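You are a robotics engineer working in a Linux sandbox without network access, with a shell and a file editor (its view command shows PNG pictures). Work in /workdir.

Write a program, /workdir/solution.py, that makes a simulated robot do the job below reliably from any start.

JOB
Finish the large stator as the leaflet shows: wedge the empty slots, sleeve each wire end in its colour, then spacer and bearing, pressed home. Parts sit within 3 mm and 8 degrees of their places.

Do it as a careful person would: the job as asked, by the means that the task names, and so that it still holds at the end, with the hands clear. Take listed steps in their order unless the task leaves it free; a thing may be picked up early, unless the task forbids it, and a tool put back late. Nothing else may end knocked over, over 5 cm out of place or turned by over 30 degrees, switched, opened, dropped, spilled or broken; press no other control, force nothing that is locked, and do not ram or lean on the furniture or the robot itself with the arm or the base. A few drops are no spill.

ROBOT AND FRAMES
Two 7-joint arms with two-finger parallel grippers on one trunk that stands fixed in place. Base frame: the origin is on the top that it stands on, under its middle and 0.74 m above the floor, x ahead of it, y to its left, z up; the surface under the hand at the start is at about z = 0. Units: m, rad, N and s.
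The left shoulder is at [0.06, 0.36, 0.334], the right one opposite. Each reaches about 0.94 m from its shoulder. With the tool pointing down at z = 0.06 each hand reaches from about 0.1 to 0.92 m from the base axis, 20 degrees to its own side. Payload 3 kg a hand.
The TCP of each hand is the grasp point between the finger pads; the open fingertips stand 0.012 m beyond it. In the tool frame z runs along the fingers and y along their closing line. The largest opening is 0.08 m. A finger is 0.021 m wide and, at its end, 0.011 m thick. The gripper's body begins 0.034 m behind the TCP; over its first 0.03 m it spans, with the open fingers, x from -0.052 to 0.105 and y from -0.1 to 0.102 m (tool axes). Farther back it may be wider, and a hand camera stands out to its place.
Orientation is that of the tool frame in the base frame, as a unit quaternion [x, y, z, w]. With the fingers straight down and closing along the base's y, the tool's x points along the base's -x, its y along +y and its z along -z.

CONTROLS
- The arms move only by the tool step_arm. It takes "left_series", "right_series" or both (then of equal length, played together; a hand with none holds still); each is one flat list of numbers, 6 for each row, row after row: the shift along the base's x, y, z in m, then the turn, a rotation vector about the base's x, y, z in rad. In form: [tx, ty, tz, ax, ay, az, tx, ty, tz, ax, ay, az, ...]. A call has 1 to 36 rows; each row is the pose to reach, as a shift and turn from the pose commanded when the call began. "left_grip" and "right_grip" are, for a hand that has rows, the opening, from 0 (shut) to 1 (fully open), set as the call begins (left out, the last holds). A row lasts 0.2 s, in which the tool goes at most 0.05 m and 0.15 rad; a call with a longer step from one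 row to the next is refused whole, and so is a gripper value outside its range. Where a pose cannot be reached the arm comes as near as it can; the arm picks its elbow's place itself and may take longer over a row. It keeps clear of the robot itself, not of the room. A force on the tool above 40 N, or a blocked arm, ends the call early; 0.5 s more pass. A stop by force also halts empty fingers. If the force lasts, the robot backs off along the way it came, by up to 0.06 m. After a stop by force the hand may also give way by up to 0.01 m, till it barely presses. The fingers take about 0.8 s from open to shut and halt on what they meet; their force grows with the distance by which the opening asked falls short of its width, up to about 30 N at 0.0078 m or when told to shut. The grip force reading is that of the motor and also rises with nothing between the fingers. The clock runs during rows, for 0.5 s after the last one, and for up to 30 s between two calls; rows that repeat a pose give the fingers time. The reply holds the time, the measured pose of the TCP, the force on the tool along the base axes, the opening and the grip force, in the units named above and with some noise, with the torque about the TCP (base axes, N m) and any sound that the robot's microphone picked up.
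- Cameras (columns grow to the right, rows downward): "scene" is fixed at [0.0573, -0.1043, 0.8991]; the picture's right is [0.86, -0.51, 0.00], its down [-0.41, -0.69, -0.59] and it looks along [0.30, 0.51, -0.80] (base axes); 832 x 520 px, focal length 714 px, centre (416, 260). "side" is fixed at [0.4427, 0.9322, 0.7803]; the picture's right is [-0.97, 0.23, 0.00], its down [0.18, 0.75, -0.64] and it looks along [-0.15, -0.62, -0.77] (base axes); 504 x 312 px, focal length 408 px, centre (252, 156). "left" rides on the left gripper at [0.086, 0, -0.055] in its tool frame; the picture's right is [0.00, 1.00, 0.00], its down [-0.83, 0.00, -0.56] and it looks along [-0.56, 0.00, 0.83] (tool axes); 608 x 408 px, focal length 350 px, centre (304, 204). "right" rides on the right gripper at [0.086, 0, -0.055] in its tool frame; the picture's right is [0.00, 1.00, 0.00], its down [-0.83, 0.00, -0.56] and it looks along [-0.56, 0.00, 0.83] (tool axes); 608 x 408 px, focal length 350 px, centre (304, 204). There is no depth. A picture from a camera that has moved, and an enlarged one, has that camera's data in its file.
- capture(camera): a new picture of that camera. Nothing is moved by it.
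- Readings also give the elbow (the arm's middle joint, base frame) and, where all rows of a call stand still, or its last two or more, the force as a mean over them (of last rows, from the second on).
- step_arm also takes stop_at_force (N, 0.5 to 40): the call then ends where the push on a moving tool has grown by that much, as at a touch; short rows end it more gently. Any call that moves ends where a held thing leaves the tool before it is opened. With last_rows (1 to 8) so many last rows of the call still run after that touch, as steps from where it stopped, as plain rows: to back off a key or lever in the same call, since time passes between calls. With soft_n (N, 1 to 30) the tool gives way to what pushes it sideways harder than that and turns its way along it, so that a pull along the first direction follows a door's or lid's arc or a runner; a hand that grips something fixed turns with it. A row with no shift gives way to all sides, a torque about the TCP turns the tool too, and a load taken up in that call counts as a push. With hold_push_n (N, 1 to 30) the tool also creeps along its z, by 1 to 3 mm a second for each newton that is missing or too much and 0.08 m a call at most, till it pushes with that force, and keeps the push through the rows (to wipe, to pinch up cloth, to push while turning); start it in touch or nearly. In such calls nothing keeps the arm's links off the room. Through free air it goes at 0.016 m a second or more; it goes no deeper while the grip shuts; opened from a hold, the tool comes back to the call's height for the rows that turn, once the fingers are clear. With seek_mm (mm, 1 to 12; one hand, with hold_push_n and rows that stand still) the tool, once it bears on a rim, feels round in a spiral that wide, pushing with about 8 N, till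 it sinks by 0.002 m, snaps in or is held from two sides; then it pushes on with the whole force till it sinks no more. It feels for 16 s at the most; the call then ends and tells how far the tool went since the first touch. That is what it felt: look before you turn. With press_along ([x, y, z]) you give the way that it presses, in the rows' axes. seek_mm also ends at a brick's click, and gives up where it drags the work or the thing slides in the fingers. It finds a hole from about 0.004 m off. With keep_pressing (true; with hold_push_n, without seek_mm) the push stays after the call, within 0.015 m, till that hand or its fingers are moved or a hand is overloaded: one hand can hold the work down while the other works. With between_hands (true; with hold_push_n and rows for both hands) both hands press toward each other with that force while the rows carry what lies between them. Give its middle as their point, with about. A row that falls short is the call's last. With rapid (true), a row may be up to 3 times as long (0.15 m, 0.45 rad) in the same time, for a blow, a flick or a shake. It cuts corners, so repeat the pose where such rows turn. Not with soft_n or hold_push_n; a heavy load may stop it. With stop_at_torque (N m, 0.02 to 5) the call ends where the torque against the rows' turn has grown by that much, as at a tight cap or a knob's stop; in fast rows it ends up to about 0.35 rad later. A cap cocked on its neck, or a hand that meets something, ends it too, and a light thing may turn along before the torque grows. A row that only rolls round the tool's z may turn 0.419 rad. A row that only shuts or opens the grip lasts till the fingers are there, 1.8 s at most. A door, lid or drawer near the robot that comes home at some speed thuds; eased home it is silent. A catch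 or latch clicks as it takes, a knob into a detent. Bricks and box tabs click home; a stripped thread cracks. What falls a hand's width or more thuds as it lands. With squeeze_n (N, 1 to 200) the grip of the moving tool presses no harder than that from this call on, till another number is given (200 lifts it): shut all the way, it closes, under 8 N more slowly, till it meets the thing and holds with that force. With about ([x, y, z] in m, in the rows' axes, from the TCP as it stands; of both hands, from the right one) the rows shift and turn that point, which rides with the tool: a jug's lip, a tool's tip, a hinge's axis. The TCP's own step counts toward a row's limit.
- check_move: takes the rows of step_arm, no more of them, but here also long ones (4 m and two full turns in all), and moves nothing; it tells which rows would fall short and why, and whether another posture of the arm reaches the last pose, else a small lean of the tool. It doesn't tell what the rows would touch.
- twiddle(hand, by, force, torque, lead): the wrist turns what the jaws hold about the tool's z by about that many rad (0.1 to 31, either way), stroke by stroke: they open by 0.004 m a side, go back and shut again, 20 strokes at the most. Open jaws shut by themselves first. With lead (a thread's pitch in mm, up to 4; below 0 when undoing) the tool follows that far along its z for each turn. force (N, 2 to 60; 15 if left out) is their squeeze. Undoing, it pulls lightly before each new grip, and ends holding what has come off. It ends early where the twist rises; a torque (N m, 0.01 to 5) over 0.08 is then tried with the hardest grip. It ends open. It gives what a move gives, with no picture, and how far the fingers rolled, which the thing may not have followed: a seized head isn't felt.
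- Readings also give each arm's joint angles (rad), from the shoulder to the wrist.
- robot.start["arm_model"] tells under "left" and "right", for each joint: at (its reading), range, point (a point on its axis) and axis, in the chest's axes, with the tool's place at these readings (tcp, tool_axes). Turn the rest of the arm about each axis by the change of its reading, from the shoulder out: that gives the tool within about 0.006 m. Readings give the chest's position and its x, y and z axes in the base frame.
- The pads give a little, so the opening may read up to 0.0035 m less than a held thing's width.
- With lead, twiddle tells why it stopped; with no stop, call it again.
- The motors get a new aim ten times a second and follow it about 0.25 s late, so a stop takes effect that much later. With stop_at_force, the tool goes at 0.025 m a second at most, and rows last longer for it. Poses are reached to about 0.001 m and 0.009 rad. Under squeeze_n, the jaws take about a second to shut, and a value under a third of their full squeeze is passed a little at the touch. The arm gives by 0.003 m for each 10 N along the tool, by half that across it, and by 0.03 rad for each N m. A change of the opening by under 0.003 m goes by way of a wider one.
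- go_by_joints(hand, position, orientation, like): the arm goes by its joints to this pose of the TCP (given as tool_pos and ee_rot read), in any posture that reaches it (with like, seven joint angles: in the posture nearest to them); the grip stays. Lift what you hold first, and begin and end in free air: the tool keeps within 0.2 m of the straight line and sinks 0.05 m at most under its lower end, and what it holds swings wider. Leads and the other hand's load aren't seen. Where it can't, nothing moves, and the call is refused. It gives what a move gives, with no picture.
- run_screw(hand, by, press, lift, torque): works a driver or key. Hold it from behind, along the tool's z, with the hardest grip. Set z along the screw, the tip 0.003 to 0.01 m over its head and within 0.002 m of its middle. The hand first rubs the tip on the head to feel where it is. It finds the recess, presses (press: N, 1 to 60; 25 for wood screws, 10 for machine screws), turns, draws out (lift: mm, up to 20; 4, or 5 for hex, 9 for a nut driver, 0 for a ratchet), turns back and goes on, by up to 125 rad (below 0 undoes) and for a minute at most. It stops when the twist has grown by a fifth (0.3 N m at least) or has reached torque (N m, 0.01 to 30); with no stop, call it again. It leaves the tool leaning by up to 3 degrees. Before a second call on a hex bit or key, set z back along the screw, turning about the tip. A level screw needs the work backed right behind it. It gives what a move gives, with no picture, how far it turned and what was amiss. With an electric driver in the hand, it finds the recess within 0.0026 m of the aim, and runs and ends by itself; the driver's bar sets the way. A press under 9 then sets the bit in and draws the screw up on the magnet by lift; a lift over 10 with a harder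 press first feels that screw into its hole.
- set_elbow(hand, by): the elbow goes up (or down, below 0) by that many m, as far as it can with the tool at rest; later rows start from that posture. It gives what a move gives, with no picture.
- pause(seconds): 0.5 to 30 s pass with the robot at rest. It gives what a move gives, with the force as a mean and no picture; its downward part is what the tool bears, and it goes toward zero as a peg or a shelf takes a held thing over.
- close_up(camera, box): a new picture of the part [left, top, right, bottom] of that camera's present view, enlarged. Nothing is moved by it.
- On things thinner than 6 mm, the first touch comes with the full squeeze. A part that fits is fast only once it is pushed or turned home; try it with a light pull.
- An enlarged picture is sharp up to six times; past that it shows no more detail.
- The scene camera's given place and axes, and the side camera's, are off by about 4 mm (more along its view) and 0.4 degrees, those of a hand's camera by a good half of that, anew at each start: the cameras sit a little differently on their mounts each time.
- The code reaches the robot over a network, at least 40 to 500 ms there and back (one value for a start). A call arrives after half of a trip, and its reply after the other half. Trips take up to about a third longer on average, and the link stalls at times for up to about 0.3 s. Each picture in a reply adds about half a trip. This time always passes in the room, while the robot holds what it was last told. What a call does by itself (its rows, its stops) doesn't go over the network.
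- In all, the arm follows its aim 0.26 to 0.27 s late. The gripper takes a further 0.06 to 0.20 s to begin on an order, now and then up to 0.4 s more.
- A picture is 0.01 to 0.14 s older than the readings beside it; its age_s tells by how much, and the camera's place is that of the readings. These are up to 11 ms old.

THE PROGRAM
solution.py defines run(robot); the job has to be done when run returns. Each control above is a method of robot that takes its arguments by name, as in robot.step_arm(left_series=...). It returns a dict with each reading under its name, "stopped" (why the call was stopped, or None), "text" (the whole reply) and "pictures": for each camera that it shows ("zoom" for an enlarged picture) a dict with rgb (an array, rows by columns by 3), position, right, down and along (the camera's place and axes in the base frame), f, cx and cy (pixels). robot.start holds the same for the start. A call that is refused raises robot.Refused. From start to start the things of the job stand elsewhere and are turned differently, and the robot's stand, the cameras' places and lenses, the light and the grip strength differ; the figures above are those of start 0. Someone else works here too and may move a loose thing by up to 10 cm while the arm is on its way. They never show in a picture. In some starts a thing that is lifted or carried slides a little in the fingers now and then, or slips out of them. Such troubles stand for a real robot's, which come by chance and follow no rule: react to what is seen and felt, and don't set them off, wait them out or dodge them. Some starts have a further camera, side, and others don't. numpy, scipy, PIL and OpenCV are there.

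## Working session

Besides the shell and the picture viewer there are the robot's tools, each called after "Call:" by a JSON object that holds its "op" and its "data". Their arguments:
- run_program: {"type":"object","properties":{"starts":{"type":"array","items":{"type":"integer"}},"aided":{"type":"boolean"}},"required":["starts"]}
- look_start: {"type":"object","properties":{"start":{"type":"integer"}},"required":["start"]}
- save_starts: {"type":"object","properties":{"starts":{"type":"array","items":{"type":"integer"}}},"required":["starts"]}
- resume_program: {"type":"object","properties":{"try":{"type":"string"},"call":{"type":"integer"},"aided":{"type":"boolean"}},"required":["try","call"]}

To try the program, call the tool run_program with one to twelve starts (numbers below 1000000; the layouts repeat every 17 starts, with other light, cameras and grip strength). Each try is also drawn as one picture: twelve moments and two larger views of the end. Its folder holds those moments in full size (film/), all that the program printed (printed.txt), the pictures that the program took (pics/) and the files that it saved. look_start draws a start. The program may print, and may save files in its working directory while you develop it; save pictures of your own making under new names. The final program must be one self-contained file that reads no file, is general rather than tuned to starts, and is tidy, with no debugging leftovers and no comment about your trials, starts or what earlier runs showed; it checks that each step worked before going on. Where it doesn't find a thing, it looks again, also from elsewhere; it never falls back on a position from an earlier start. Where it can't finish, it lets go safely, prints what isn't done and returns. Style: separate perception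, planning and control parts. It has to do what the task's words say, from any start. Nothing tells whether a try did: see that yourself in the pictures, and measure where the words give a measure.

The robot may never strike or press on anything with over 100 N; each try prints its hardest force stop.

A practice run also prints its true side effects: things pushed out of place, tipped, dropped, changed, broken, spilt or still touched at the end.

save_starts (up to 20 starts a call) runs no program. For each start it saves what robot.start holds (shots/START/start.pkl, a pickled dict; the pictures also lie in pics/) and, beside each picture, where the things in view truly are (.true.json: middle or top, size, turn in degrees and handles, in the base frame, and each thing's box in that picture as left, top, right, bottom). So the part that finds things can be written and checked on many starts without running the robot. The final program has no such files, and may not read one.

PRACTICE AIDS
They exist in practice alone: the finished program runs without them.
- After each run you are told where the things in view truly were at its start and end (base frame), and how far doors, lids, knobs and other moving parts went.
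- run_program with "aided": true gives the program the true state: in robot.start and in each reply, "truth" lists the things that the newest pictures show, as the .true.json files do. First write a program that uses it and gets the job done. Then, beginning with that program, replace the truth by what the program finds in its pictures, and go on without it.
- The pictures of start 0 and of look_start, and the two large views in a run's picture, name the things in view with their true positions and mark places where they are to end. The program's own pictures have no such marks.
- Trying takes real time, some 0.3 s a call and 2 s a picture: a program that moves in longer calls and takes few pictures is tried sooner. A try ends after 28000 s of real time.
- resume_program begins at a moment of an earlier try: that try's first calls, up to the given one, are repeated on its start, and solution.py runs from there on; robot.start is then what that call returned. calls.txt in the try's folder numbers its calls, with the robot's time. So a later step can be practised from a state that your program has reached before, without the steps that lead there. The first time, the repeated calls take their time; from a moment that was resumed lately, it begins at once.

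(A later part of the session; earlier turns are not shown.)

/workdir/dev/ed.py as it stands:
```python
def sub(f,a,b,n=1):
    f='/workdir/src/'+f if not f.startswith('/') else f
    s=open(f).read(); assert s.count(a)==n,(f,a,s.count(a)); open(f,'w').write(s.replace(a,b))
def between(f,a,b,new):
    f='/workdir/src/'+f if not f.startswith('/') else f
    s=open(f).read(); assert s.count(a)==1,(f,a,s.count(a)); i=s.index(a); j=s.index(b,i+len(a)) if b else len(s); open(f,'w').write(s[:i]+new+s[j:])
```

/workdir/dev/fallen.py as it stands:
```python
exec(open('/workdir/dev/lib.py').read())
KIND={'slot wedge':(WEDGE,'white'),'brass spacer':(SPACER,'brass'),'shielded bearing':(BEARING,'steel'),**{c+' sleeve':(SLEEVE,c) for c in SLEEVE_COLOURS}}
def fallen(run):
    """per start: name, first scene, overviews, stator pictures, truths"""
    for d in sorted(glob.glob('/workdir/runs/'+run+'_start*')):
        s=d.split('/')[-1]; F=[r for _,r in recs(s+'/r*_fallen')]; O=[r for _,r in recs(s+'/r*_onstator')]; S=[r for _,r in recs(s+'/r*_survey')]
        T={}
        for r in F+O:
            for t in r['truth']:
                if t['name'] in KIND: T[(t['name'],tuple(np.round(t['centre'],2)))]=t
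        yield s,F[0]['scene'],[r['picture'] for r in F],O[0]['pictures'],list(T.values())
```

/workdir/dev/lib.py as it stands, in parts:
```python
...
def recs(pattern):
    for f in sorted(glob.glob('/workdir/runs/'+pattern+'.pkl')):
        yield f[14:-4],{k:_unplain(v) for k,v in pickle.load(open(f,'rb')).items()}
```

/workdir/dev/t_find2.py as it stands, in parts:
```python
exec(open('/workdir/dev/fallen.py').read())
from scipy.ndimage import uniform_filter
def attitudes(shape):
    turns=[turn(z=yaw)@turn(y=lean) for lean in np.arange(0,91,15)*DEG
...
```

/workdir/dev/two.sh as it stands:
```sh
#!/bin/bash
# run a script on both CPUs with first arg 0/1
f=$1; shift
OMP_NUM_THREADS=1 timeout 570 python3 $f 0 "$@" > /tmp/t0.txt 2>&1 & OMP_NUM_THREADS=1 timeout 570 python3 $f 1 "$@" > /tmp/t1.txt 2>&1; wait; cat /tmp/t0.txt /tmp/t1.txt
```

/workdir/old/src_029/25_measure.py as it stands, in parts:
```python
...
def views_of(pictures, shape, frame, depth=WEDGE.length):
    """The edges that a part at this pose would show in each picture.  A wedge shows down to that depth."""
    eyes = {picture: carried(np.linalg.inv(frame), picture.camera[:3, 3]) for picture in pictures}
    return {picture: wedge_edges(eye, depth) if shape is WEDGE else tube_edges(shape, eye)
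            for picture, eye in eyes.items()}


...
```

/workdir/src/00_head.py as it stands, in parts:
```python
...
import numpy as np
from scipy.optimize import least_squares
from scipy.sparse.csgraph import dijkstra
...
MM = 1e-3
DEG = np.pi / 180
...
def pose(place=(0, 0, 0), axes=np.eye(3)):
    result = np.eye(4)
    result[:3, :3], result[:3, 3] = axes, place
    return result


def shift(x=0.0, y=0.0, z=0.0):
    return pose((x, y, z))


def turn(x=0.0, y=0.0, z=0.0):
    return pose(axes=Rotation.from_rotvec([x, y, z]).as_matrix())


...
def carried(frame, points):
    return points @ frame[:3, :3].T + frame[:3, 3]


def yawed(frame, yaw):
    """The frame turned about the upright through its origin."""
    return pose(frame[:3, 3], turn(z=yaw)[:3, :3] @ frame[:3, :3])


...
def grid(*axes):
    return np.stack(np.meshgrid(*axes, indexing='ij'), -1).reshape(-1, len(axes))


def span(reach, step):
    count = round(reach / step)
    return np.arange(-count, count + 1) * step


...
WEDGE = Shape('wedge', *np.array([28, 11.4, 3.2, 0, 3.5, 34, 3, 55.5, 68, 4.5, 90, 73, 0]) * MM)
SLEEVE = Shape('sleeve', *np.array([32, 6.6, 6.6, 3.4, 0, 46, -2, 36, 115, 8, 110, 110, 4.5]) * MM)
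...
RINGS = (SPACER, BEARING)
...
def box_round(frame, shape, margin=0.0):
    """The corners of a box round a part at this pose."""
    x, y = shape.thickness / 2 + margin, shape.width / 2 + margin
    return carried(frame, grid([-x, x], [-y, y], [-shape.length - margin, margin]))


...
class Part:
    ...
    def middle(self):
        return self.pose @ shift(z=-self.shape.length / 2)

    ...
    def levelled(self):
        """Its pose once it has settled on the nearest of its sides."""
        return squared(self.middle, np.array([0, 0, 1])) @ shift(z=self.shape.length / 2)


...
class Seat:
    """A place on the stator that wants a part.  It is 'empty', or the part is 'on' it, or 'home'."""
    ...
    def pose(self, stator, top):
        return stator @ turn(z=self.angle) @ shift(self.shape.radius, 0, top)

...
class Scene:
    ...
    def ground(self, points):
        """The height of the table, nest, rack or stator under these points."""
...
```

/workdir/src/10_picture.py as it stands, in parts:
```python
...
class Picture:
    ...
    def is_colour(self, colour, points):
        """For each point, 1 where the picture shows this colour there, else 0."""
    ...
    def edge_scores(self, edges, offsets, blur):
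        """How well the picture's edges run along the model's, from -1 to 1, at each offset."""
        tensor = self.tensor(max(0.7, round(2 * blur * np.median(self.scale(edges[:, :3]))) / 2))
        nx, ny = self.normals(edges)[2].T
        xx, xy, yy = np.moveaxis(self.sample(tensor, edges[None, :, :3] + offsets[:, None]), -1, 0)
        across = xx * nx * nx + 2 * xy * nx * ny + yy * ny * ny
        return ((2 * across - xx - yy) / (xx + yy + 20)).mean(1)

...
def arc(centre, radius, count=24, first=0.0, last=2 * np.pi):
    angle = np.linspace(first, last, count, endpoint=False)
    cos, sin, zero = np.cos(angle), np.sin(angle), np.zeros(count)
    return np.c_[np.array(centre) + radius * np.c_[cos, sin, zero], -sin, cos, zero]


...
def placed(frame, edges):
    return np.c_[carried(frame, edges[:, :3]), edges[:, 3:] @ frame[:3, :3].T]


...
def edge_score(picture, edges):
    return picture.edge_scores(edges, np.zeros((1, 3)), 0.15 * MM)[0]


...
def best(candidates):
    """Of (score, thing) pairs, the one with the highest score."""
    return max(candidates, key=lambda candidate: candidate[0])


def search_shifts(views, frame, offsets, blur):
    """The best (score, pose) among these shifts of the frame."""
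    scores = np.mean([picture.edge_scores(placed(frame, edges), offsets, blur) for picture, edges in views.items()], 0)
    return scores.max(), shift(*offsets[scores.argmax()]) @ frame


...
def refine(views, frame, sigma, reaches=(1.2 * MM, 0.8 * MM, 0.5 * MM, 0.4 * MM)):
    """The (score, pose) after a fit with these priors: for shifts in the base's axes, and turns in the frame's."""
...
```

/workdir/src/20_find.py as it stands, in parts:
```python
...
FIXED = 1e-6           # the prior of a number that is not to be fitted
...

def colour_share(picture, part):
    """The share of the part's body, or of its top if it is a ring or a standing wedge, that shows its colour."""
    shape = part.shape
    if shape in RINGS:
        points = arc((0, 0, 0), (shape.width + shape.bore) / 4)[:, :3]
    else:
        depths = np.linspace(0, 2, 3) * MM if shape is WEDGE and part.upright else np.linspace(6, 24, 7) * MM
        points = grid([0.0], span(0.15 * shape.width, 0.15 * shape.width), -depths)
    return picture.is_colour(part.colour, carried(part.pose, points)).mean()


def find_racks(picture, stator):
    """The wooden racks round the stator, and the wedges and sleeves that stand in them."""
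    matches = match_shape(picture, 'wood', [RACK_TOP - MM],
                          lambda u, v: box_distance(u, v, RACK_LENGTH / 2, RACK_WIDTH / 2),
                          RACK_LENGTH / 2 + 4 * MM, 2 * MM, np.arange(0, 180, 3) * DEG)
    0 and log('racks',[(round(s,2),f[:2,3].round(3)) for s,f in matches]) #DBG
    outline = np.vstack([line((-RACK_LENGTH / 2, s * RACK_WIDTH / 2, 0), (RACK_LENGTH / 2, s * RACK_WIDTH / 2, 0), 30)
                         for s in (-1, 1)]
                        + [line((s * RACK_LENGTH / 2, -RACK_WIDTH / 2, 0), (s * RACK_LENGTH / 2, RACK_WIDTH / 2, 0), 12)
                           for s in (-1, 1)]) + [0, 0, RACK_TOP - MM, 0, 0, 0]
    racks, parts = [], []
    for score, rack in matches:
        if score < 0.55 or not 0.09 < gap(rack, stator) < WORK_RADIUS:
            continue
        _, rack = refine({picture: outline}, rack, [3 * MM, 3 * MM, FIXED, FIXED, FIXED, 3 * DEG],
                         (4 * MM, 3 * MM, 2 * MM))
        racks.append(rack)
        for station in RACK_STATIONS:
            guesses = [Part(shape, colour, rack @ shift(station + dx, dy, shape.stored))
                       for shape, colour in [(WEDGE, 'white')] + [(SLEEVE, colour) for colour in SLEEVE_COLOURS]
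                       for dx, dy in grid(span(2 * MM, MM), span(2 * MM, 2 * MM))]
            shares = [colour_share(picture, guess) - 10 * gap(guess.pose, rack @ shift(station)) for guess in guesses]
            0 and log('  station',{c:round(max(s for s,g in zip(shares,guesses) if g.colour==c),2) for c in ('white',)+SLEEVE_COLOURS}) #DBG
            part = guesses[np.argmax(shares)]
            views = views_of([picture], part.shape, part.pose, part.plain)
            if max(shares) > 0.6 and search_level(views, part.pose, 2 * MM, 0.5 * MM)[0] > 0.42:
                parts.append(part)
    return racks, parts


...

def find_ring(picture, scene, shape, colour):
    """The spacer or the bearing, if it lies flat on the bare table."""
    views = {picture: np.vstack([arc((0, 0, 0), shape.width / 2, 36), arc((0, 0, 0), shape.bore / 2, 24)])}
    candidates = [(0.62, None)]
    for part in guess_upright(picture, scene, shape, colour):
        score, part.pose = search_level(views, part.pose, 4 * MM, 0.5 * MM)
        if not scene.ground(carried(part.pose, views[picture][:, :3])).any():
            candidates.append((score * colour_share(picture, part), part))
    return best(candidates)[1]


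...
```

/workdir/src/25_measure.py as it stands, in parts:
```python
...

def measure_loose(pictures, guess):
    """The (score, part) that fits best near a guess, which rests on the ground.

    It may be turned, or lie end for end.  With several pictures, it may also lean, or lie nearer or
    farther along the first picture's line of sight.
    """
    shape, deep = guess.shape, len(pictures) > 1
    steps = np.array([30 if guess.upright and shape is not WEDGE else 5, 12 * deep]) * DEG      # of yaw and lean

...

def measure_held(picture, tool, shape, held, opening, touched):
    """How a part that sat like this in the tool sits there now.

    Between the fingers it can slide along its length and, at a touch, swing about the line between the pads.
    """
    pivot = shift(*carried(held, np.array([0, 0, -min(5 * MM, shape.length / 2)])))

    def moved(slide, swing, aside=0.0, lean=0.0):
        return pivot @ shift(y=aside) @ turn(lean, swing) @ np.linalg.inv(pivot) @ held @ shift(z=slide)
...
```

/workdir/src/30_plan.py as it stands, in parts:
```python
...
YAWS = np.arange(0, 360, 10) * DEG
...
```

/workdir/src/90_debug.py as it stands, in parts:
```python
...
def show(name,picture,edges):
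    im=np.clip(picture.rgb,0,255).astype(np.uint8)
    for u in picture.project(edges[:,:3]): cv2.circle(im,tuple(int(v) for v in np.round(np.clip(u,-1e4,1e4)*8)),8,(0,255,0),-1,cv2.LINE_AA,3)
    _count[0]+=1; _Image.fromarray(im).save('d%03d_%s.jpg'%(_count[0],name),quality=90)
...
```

View /tmp/miss.png

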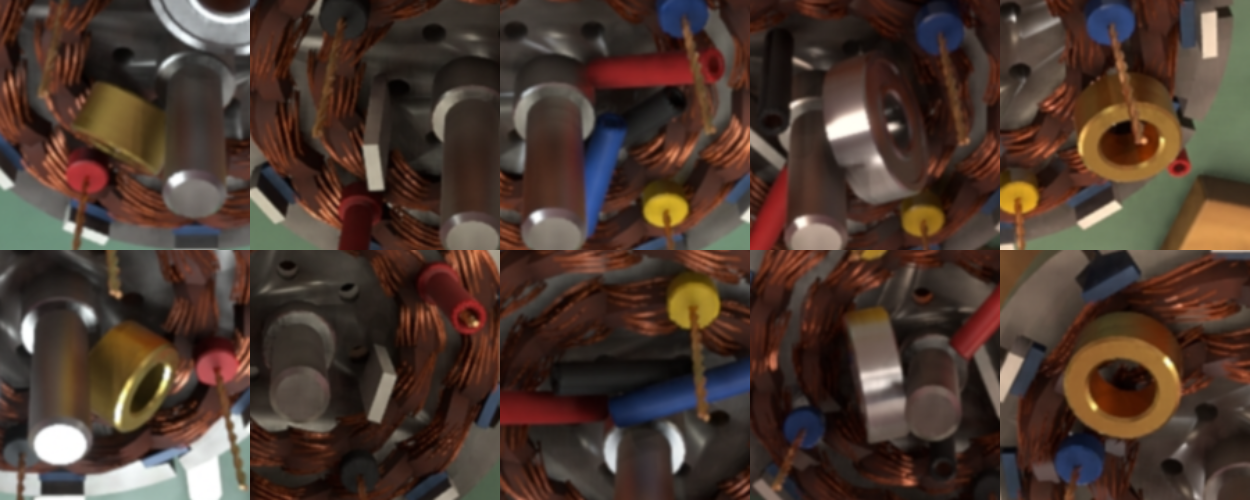

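```bash
cd /workdir && grep -h "^press steel" runs/03[3-9]*/log.txt | awk '{print $6}' | sort | uniq -c; grep -h HEARD runs/03[3-9]*/log.txt | awk '{print $3,$4}' | sed 's/ t$//' | sort | uniq -c; cat > /tmp/e3.py <<'E'
exec(open('/workdir/dev/ed.py').read())
sub('00_head.py','''from scipy.optimize import''','''from scipy.ndimage import uniform_filter
from scipy.optimize import''')
between('20_find.py','def colour_share(picture, part):','def find_racks','''def marks_of(part):
    """Points that show a part's colour: in its body, or on its top if it is a ring or a standing wedge."""
    shape = part.shape
    if shape in RINGS:
        return carried(part.pose, arc((0, 0, 0), (shape.width + shape.bore) / 4)[:, :3])
    depths = np.linspace(0, 2, 3) * MM if shape is WEDGE and part.upright else np.linspace(6, 24, 7) * MM
    return carried(part.pose, grid([0.0], span(0.15 * shape.width, 0.15 * shape.width), -depths))


def colour_share(picture, part):
    return picture.is_colour(part.colour, marks_of(part)).mean()


def likeness(pictures, part):
    """How well the part's edges and colour, at its pose, agree with the pictures: from 0 to 1."""
    views = views_of(pictures, part.shape, part.pose, part.plain)
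    edges = sum(edge_score(picture, placed(part.pose, edges)) for picture, edges in views.items())
    return max(edges, 0) * sum(colour_share(picture, part) for picture in pictures) / max(len(pictures), 1) ** 2


''')
sub('20_find.py','''def find_ring(picture''','''def attitudes_of(shape):
    """Turns that cover the ways in which a part can point, leaving aside which end is which."""
    pointings = [turn(z=yaw) @ turn(y=lean) for lean in np.arange(0, 91, 15) * DEG
                 for yaw in np.linspace(0, 2 * np.pi, max(round(24 * np.sin(lean)), 1), endpoint=False)
                 if lean < 80 * DEG or yaw < np.pi]
    return [pointing @ turn(z=roll) for pointing in pointings for roll in (YAWS[:18:3] if shape is WEDGE else [0])]


def guess_anyhow(pictures, shape, colour, centre, reach, before):
    """Guesses at a part that may point any way, with its middle within reach of the centre, the best first.

    The pictures vote for the points in space that have its colour, and those from before vote against them.
    """
    step = 1.5 * MM
    axes = [middle + span(most + (shape.length + shape.width) / 2, step) for middle, most in zip(centre, reach)]
    points, size = grid(*axes), [len(axis) for axis in axes]
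    votes = sum(sign / len(group) * picture.is_colour(colour, points.reshape(*size, 3))
                for sign, group in ((1, pictures), (-1, before)) for picture in group)
    nearby = uniform_filter(votes, round(shape.width / step)).ravel() * (np.abs(points - centre) <= reach).all(1)
    places, guesses = np.argsort(-nearby)[:min(20000, (nearby > 0.02).sum() + 1)], []
    for attitude in attitudes_of(shape):
        frame = attitude @ shift(z=shape.length / 2)
        cells = np.round(marks_of(Part(shape, colour, frame))[::2] / step).astype(int) @ [size[1] * size[2], size[2], 1]
        shares = votes.ravel()[places[:, None] + cells].mean(1)
        likely = np.argsort(-shares)[:1500 if shape in RINGS else 200]
        middles = points[places[likely]]
        first = shift(*middles[0]) @ frame
        scores = shares[likely] * sum(picture.edge_scores(placed(first, edges), middles - middles[0], MM)
                                      for picture, edges in views_of(pictures, shape, first).items())
        guesses.append((scores.max(), Part(shape, colour, shift(*middles[scores.argmax()]) @ frame)))
    return [guess for _, guess in sorted(guesses, key=lambda guess: -guess[0])]


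def find_ring(picture''')
sub('20_find.py','(YAWS[:18:3] if shape is WEDGE else [0])]','rolls]')
sub('20_find.py','''    return [pointing @ turn(z=roll)''','''    rolls = np.arange(0, 180, 30) * DEG if shape is WEDGE else (0.0,)
    return [pointing @ turn(z=roll)''')
between('25_measure.py','def measure_loose(pictures, guess):','def measure_held','''def ends_of(part):
    """The part's pose, and for a wedge also the pose with its ends changed over."""
    return [part.middle @ turn(y=flip) @ shift(z=part.shape.length / 2) for flip in (0, np.pi)[:1 + (part.shape is WEDGE)]]


def rate_guess(picture, guess):
    """The (score, part) that fits best when a guess is shifted and turned on the ground."""
    shape, fits = guess.shape, []
    yaws = span(3, 1) * (30 if guess.upright and shape is not WEDGE else 5) * DEG
    offsets = grid(span(7 * MM, MM), span(7 * MM, MM), [0.0])
    for end in ends_of(guess)[:1 if guess.upright else 2]:
        trials = [yawed(end @ shift(z=-shape.length / 2), yaw) @ shift(z=shape.length / 2) for yaw in yaws]
        _, frame = best(search_shifts(views_of([picture], shape, trial, guess.plain), trial, offsets, 0.6 * MM)
                        for trial in trials)
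        turns = np.where(np.abs(frame[2, :3]) > 0.7, 4 * DEG, FIXED) * [1, 1, 1 if shape is WEDGE else FIXED]
        _, frame = refine(views_of([picture], shape, frame, guess.plain), frame, [2 * MM, 2 * MM, FIXED, *turns])
        fits.append(replace(guess, pose=frame))
    return best((likeness([picture], part), part) for part in fits)


def measure_loose(pictures, scene, seat, centre, reach, before=()):
    """The (score, part) for a seat's part that has fallen within reach of the centre, from pictures from several sides.

    What the pictures from before show as well does not count.
    """
    shape, fits = seat.shape, []
    sigma = [2 * MM, 2 * MM, 2 * MM, 10 * DEG, 10 * DEG, 15 * DEG if shape is WEDGE else FIXED]
    for guess in guess_anyhow(pictures, shape, seat.colour, centre, reach, before)[:8]:
        for frame in ends_of(guess):
            for reaches in ((2.5, 2, 1.5), (1.2, 0.8, 0.6, 0.4)):
                _, frame = refine(views_of(pictures, shape, frame), frame, sigma, np.array(reaches) * MM)
            fits.append(replace(guess, pose=frame))
    score, part = best((likeness(pictures, part) - likeness(before, part), part) for part in fits)
    over_ground = box_round(part.levelled, shape)[:, 2].min() - scene.ground(part.middle[:3, 3])
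    part.leaning = part.pose[:3, 2] @ part.levelled[:3, 2] < np.cos(8 * DEG) or (over_ground > 2.5 * MM and not part.upright)
    log('  loose',len(pictures),seat.colour,round(score,2),part.middle[:3,3].round(4),'axis',part.pose[:3,2].round(2),'y',part.pose[:3,1].round(2),part.leaning) #DBG
    [show('loose',p,placed(part.pose,e)) for p,e in list(views_of(pictures,shape,part.pose).items())[-2:]] #DBG
    return score, part if part.leaning else replace(part, pose=part.levelled)


''')
E
python3 /tmp/e3.py; cat > dev/t_loose.py <<'E'
exec(open('/workdir/dev/fallen.py').read())
log=lambda *a:0
K=int(sys.argv[1])
if sys.argv[2]=='table':
  for i,(n,r) in enumerate(recs('03[3-9]*/r*_loose')):
    if i%2!=K or len(r['pictures'])<3 or not r['truth']: continue
    g=r['guess']; T=[t for t in r['truth'] if t['name'] in KIND and KIND[t['name']][1]==g.colour and np.linalg.norm(t['centre']-g.middle[:3,3])<.03]
    t0=time.time(); s,p=measure_loose(r['pictures'],r['scene'],g,g.middle[:3,3],np.array([.012,.012,.016]))
    print(n,g.colour,'%.2f'%s,'tilt %.0f'%(np.arccos(p.pose[2,2])/DEG),'L' if p.leaning else '',[(t['tilt'],((t['centre']-p.middle[:3,3])*1e3).round(1).tolist()) for t in T] or p.middle[:3,3],'%.0fs'%(time.time()-t0),flush=True)
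else:
  for n,(s,scene,over,pics,T) in enumerate(fallen('040')):
    if n%2!=K: continue
    st=scene.stator; before=[r for _,r in recs(s+'/r*_calib')][0]['pictures']; seen=set()
    go=lambda shape,colour:measure_loose(pics+over[:1],scene,Seat(shape,colour,0),st[:3,3]+[0,0,.09],np.array([.064,.064,.026]),before)
    for t in T:
        c=np.array(t['centre']); shape,colour=KIND[t['name']]; r=np.hypot(*(c-st[:3,3])[:2])
        if c[2]>.062: seen.add(colour)
        if c[2]<.062 or (shape is SLEEVE and abs(c[2]-.094)<.002): continue
        t0=time.time(); sc,p=go(shape,colour)
        print(s[4:],t['name'][:12],'r%.0f z%.0f tilt %d'%(r*1e3,c[2]*1e3,t['tilt']),'| %.2f err %.1f z%.0f tilt %.0f'%(sc,np.linalg.norm(p.middle[:3,3]-c)*1e3,p.middle[2,3]*1e3,np.arccos(p.pose[2,2])/DEG),'%.0fs'%(time.time()-t0),flush=True)
    print(s[4:],'ABSENT',{colour:(lambda f:'%.2f z%.0f'%(f[0],f[1].middle[2,3]*1e3))(go(shape,colour)) for shape,colour in list(KIND.values())[:4] if colour not in seen},flush=True)
E
dev/two.sh dev/t_loose.py table | sort
```

```text
      1 False
     22 True
     20 snap stopped
      2 snap stops
     19 thud
      2 thud stopped
                        ~~~~~~~~~~~~~^^^^^^^^^^^^^^^^^^^^^^^^^^^^^^^^^^^^^^^^^^^^^^^^^^^^^^^^^^^^^^^^^^^^^^
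                        ~~~~~~~~~~~~~^^^^^^^^^^^^^^^^^^^^^^^^^^^^^^^^^^^^^^^^^^^^^^^^^^^^^^^^^^^^^^^^^^^^^^
                 ~~~~~~~~~~~~^^^^^^^^^^^^^^^^^^^^^^^^^^^^^^^^^^^^^^^^^^^^^^^^^^^^^
                 ~~~~~~~~~~~~^^^^^^^^^^^^^^^^^^^^^^^^^^^^^^^^^^^^^^^^^^^^^^^^^^^^^
             ~~~~~~~~~~~~~^^^^^^^^^^^^^^^^^^^^^^^^^
             ~~~~~~~~~~~~~^^^^^^^^^^^^^^^^^^^^^^^^^
    for guess in guess_anyhow(pictures, shape, seat.colour, centre, reach, before)[:8]:
    for guess in guess_anyhow(pictures, shape, seat.colour, centre, reach, before)[:8]:
    shares = votes.ravel()[places[:, None] + cells].mean(1)
    shares = votes.ravel()[places[:, None] + cells].mean(1)
    t0=time.time(); s,p=measure_loose(r['pictures'],r['scene'],g,g.middle[:3,3],np.array([.012,.012,.016]))
    t0=time.time(); s,p=measure_loose(r['pictures'],r['scene'],g,g.middle[:3,3],np.array([.012,.012,.016]))
  File "/workdir/dev/t_loose.py", line 8, in <module>
  File "/workdir/dev/t_loose.py", line 8, in <module>
  File "/workdir/src/20_find.py", line 175, in guess_anyhow
  File "/workdir/src/20_find.py", line 175, in guess_anyhow
  File "/workdir/src/25_measure.py", line 101, in measure_loose
  File "/workdir/src/25_measure.py", line 101, in measure_loose
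  print(n,g.colour,'%.2f'%s,'tilt %.0f'%(np.arccos(p.pose[2,2])/DEG),'L' if p.leaning else '',[(t['tilt'],((t['centre']-p.middle[:3,3])*1e3).round(1).tolist()) for t in T] or p.middle[:3,3],'%.0fs'%(time.time()-t0),flush=True)
  print(n,g.colour,'%.2f'%s,'tilt %.0f'%(np.arccos(p.pose[2,2])/DEG),'L' if p.leaning else '',[(t['tilt'],((t['centre']-p.middle[:3,3])*1e3).round(1).tolist()) for t in T] or p.middle[:3,3],'%.0fs'%(time.time()-t0),flush=True)
/workdir/dev/t_loose.py:9: RuntimeWarning: invalid value encountered in arccos
/workdir/dev/t_loose.py:9: RuntimeWarning: invalid value encountered in arccos
033_start0/r015_loose white 0.12 tilt 129 L [0.298 0.402 0.019] 9s
033_start0/r017_loose white 0.10 tilt 119 L [0.342 0.447 0.006] 10s
033_start0/r020_loose white 0.78 tilt 0  [(0, [-0.3, -0.2, 0.1])] 10s
033_start0/r036_loose blue 0.53 tilt 70 L [(109, [-0.2, 0.3, -0.6])] 3s
033_start0/r047_loose blue 0.63 tilt 109 L [(109, [-0.3, 0.0, -0.3])] 3s
033_start0/r058_loose blue 0.57 tilt 72 L [(107, [0.3, 0.5, 0.1])] 3s
033_start0/r069_loose blue 0.55 tilt 72 L [(107, [0.4, 0.5, 0.4])] 3s
033_start0/r087_loose blue 0.08 tilt 13 L [0.379 0.318 0.028] 3s
033_start0/r090_loose blue 0.47 tilt nan  [(0, [1.1, 0.6, -1.1])] 3s
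033_start1/r015_loose white 0.56 tilt nan  [(0, [-1.0, -0.8, 0.2])] 9s
033_start1/r032_loose yellow 0.78 tilt 0  [(0, [-0.2, -0.0, 0.9])] 3s
033_start1/r043_loose yellow 0.74 tilt 0  [(0, [-0.3, -0.0, 0.7])] 3s
033_start2/r015_loose white 0.59 tilt 15 L [(0, [-2.3, -2.9, 0.2])] 10s
033_start2/r031_loose blue 0.77 tilt 0  [(0, [0.5, -0.6, 0.2])] 3s
033_start3/r036_loose red 0.75 tilt 90  [(90, [0.0, -0.2, 0.4])] 3s
IndexError: index 78942 is out of bounds for axis 0 with size 68445
IndexError: index 78942 is out of bounds for axis 0 with size 68445
Traceback (most recent call last):
Traceback (most recent call last):
```

```bash
cd /workdir && dev/two.sh dev/t_loose.py stator
```

```text
start0 ABSENT {'white': '0.34 z63', 'brass': '0.07 z99', 'steel': '0.22 z114', 'black': '0.21 z114'}
start10 black sleeve r61 z81 tilt 0 | 0.71 err 0.4 z81 tilt 0 5s
start10 slot wedge r35 z76 tilt 90 | 0.70 err 0.6 z77 tilt 90 13s
start10 shielded bea r2 z113 tilt 30 | 0.74 err 0.7 z114 tilt 30 9s
start10 ABSENT {'brass': '0.16 z68'}
/workdir/dev/t_loose.py:20: RuntimeWarning: invalid value encountered in arccos
  print(s[4:],t['name'][:12],'r%.0f z%.0f tilt %d'%(r*1e3,c[2]*1e3,t['tilt']),'| %.2f err %.1f z%.0f tilt %.0f'%(sc,np.linalg.norm(p.middle[:3,3]-c)*1e3,p.middle[2,3]*1e3,np.arccos(p.pose[2,2])/DEG),'%.0fs'%(time.time()-t0),flush=True)
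start14 yellow sleev r53 z81 tilt 0 | 0.73 err 0.9 z81 tilt nan 5s
start14 slot wedge r58 z79 tilt 0 | 0.84 err 0.6 z79 tilt nan 13s
start14 ABSENT {'brass': '0.15 z103', 'steel': '0.24 z98', 'black': '0.19 z86'}
start2 slot wedge r20 z79 tilt 0 | 0.36 err 51.9 z94 tilt 130 14s
start2 shielded bea r30 z79 tilt 0 | 0.83 err 0.7 z79 tilt 0 11s
start2 ABSENT {'brass': '0.20 z78', 'black': '0.19 z64'}
start4 red sleeve r24 z79 tilt 84 | 0.54 err 0.7 z79 tilt 90 5s
start4 black sleeve r19 z81 tilt 0 | 0.21 err 6.5 z75 tilt 74 5s
start4 slot wedge r14 z71 tilt 90 | 0.30 err 66.2 z74 tilt 133 11s
start4 shielded bea r14 z82 tilt 79 | 0.21 err 62.2 z82 tilt 77 10s
start4 ABSENT {'brass': '0.08 z66'}
start7 ABSENT {'white': '0.40 z88', 'brass': '0.18 z79', 'steel': '0.25 z91', 'black': '0.22 z111'}
start1 yellow sleev r40 z90 tilt 0 | 0.55 err 0.7 z89 tilt 0 5s
start1 slot wedge r21 z73 tilt 62 | 0.27 err 63.4 z81 tilt 16 13s
start1 ABSENT {'brass': '0.19 z70', 'steel': '0.16 z91', 'black': '0.19 z107'}
start13 brass spacer r17 z81 tilt 131 | 0.44 err 44.4 z81 tilt 22 9s
start13 shielded bea r31 z81 tilt 172 | 0.76 err 1.8 z82 tilt 15 10s
start13 ABSENT {'white': '0.36 z85', 'black': '0.21 z84'}
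start16 ABSENT {'white': '0.26 z113', 'brass': '0.12 z78', 'steel': '0.19 z96', 'black': '0.16 z65'}
start3 red sleeve r23 z77 tilt 125 | 0.51 err 0.6 z77 tilt 56 5s
start3 blue sleeve r17 z78 tilt 89 | 0.43 err 0.6 z78 tilt 90 4s
start3 black sleeve r17 z73 tilt 71 | 0.18 err 26.5 z97 tilt 41 5s
start3 ABSENT {'white': '0.41 z77', 'brass': '0.12 z64', 'steel': '0.21 z90'}
start6 red sleeve r42 z77 tilt 90 | 0.65 err 0.7 z77 tilt 90 5s
start6 ABSENT {'white': '0.32 z112', 'brass': '0.13 z76', 'steel': '0.19 z63', 'black': '0.22 z81'}
start8 brass spacer r39 z80 tilt 0 | 0.35 err 0.3 z80 tilt 0 10s
start8 ABSENT {'white': '0.19 z93', 'steel': '0.13 z60', 'black': '0.13 z68'}
```

```bash
cd /workdir && cat > /tmp/e4.py <<'E'
exec(open('/workdir/dev/ed.py').read())
between('20_find.py','def marks_of(part):','def likeness','''def marks_of(shape):
    """Points, in a part's frame, that show its colour: along its body, or on its face if it is a ring."""
    if shape in RINGS:
        return arc((0, 0, 0), (shape.width + shape.bore) / 4)[:, :3]
    return grid([0.0], span(0.15 * shape.width, 0.15 * shape.width), -np.linspace(6, 24, 7) * MM)


def colour_share(picture, part):
    """The share of the part that shows its colour.  The flanks of a standing wedge are in the shade: its top counts."""
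    marks = marks_of(part.shape) * [1, 1, 0.06 if part.shape is WEDGE and part.upright else 1]
    return picture.is_colour(part.colour, carried(part.pose, marks)).mean()


''')
sub('20_find.py','''    nearby = uniform_filter(votes, round(shape.width / step)).ravel() * (np.abs(points - centre) <= reach).all(1)
    places, guesses = np.argsort(-nearby)[:min(20000, (nearby > 0.02).sum() + 1)], []
''','''    within = np.flatnonzero((np.abs(points - centre) <= reach).all(1))
    nearby = uniform_filter(votes, round(shape.width / step)).ravel()[within]
    places, guesses = within[np.argsort(-nearby)[:20000]], []
''')
sub('20_find.py','''        cells = np.round(marks_of(Part(shape, colour, frame))[::2] / step).astype(int) @ [size[1] * size[2], size[2], 1]
''','''        cells = np.round(carried(frame, marks_of(shape)[::2]) / step).astype(int) @ [size[1] * size[2], size[2], 1]
''')
sub('20_find.py','''    axes = [middle + span(most + (shape.length + shape.width) / 2, step) for middle, most in zip(centre, reach)]
''','''    axes = [middle + span(most + (shape.length + shape.width) / 2, step) for middle, most in zip(centre, reach)]
''')
between('25_measure.py','def ends_of(part):','def rate_guess','''def ends_of(part):
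    """The part's pose, and for a wedge that lies also the pose with its ends changed over."""
    flips = (0, np.pi) if part.shape is WEDGE and not part.upright else (0,)
    return [part.middle @ turn(y=flip) @ shift(z=part.shape.length / 2) for flip in flips]


''')
sub('25_measure.py','for end in ends_of(guess)[:1 if guess.upright else 2]:','for end in ends_of(guess):')
sub('25_measure.py','refine(views_of(pictures, shape, frame), frame, sigma, np.array(reaches) * MM)','refine(views_of(pictures, shape, frame, guess.plain), frame, sigma, np.array(reaches) * MM)')
E
python3 /tmp/e4.py; sed -i 's/np.arccos(p.pose\[2,2\])/np.arccos(np.clip(p.pose[2,2],-1,1))/g' dev/t_loose.py; dev/two.sh dev/t_loose.py table | sort; dev/two.sh dev/t_loose.py stator | grep -E "wedge|ABS|spacer|rror"
```

```text
033_start0/r015_loose white 0.12 tilt 131 L [0.298 0.403 0.017] 7s
033_start0/r017_loose white 0.11 tilt 49 L [0.343 0.445 0.014] 8s
033_start0/r020_loose white 0.75 tilt 9 L [(0, [-1.1, -1.9, -0.2])] 10s
033_start0/r036_loose blue 0.53 tilt 70 L [(109, [-0.2, 0.3, -0.6])] 4s
033_start0/r047_loose blue 0.63 tilt 109 L [(109, [-0.3, 0.0, -0.3])] 2s
033_start0/r058_loose blue 0.57 tilt 72 L [(107, [0.3, 0.5, 0.1])] 3s
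033_start0/r069_loose blue 0.55 tilt 72 L [(107, [0.4, 0.5, 0.4])] 3s
033_start0/r087_loose blue 0.08 tilt 0  [0.378 0.315 0.024] 3s
033_start0/r090_loose blue 0.47 tilt 0  [(0, [1.1, 0.6, -1.1])] 4s
033_start1/r015_loose white 0.77 tilt 0  [(0, [-0.8, -1.7, 0.2])] 8s
033_start1/r032_loose yellow 0.78 tilt 0  [(0, [-0.2, -0.0, 0.9])] 3s
033_start1/r043_loose yellow 0.74 tilt 0  [(0, [-0.3, -0.0, 0.7])] 3s
033_start2/r015_loose white 0.74 tilt 0  [(0, [-1.0, -1.2, 0.5])] 9s
033_start2/r031_loose blue 0.77 tilt 0  [(0, [0.5, -0.6, 0.2])] 3s
033_start3/r036_loose red 0.75 tilt 90  [(90, [0.0, -0.2, 0.4])] 3s
033_start3/r062_loose brass 0.35 tilt 12 L [0.357 0.184 0.004] 7s
033_start3/r064_loose brass 0.37 tilt 90  [0.264 0.188 0.002] 8s
033_start3/r067_loose brass 0.86 tilt 0  [(0, [-0.2, -0.1, -0.4])] 8s
033_start4/r015_loose white 0.94 tilt 90  [(90, [-0.4, -0.0, -1.2])] 10s
033_start4/r024_loose white 0.92 tilt 90  [(90, [-0.1, 0.0, -0.5])] 10s
033_start4/r033_loose white 0.92 tilt 90  [(90, [0.0, -0.1, -1.0])] 11s
033_start4/r054_loose red 0.08 tilt 0  [0.305 0.397 0.018] 3s
033_start6/r015_loose white 0.93 tilt 90  [(90, [0.3, -0.6, -0.6])] 11s
033_start6/r024_loose white 0.94 tilt 90  [(90, [0.3, -0.5, -1.1])] 11s
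033_start6/r033_loose white 0.95 tilt 90  [(90, [0.5, -0.6, -0.5])] 11s
033_start6/r050_loose yellow 0.41 tilt 90  [(76, [0.4, -0.6, 1.8])] 3s
033_start6/r054_loose yellow 0.77 tilt 106 L [(76, [-0.4, -0.1, 0.5])] 4s
033_start6/r067_loose yellow 0.79 tilt 105 L [(76, [-0.1, -0.3, 0.1])] 3s
033_start7/r019_loose white 0.95 tilt 90  [(90, [-0.7, 0.6, -0.4])] 11s
033_start7/r043_loose blue 0.71 tilt 90  [(90, [-0.4, -0.2, 0.3])] 3s
033_start8/r015_loose white 0.95 tilt 90  [(90, [0.7, -0.3, -1.1])] 11s
033_start8/r024_loose white 0.94 tilt 90  [(90, [0.4, -0.3, -1.2])] 11s
033_start8/r046_loose yellow 0.77 tilt 90  [(90, [0.5, 0.0, -1.0])] 3s
033_start8/r099_loose brass 0.22 tilt 80 L [0.411 0.109 0.011] 9s
033_start8/r101_loose brass 0.35 tilt 15 L [ 0.408  0.233 -0.002] 5s
033_start8/r104_loose brass 0.27 tilt 0  [0.315 0.468 0.011] 8s
033_start8/r108_loose brass 0.12 tilt 63 L [ 0.381  0.093 -0.   ] 5s
033_start8/r110_loose brass 0.21 tilt 9 L [0.313 0.233 0.002] 8s
035_start28/r034_loose white 0.96 tilt 90  [(90, [-0.7, -0.3, -0.6])] 6s
035_start32/r064_loose brass 0.82 tilt 0  [(0, [-0.5, 0.7, 0.1])] 6s
035_start41/r063_loose brass 0.54 tilt 0  [(0, [-0.7, -0.4, 0.2])] 5s
start0 ABSENT {'white': '0.31 z66', 'brass': '0.07 z99', 'steel': '0.22 z114', 'black': '0.21 z114'}
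start10 slot wedge r35 z76 tilt 90 | 0.70 err 0.6 z77 tilt 90 14s
start10 ABSENT {'brass': '0.16 z68'}
start14 slot wedge r58 z79 tilt 0 | 0.84 err 0.6 z79 tilt 0 13s
start14 ABSENT {'brass': '0.15 z103', 'steel': '0.24 z98', 'black': '0.19 z86'}
start2 slot wedge r20 z79 tilt 0 | 0.30 err 44.7 z68 tilt 17 13s
start2 ABSENT {'brass': '0.20 z78', 'black': '0.19 z64'}
start4 slot wedge r14 z71 tilt 90 | 0.40 err 29.1 z90 tilt 16 14s
start4 ABSENT {'brass': '0.08 z66'}
start7 ABSENT {'white': '0.33 z86', 'brass': '0.18 z79', 'steel': '0.25 z91', 'black': '0.22 z111'}
start1 slot wedge r21 z73 tilt 62 | 0.33 err 66.2 z87 tilt 71 11s
start1 ABSENT {'brass': '0.19 z70', 'steel': '0.16 z91', 'black': '0.19 z107'}
start13 brass spacer r17 z81 tilt 131 | 0.44 err 44.4 z81 tilt 22 9s
start13 ABSENT {'white': '0.34 z83', 'black': '0.21 z84'}
start16 ABSENT {'white': '0.29 z114', 'brass': '0.12 z78', 'steel': '0.19 z96', 'black': '0.16 z65'}
start3 ABSENT {'white': '0.33 z82', 'brass': '0.12 z64', 'steel': '0.21 z90'}
start6 ABSENT {'white': '0.25 z70', 'brass': '0.13 z76', 'steel': '0.19 z63', 'black': '0.22 z81'}
start8 brass spacer r39 z80 tilt 0 | 0.35 err 0.3 z80 tilt 0 11s
start8 ABSENT {'white': '0.17 z87', 'steel': '0.13 z60', 'black': '0.13 z68'}
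```

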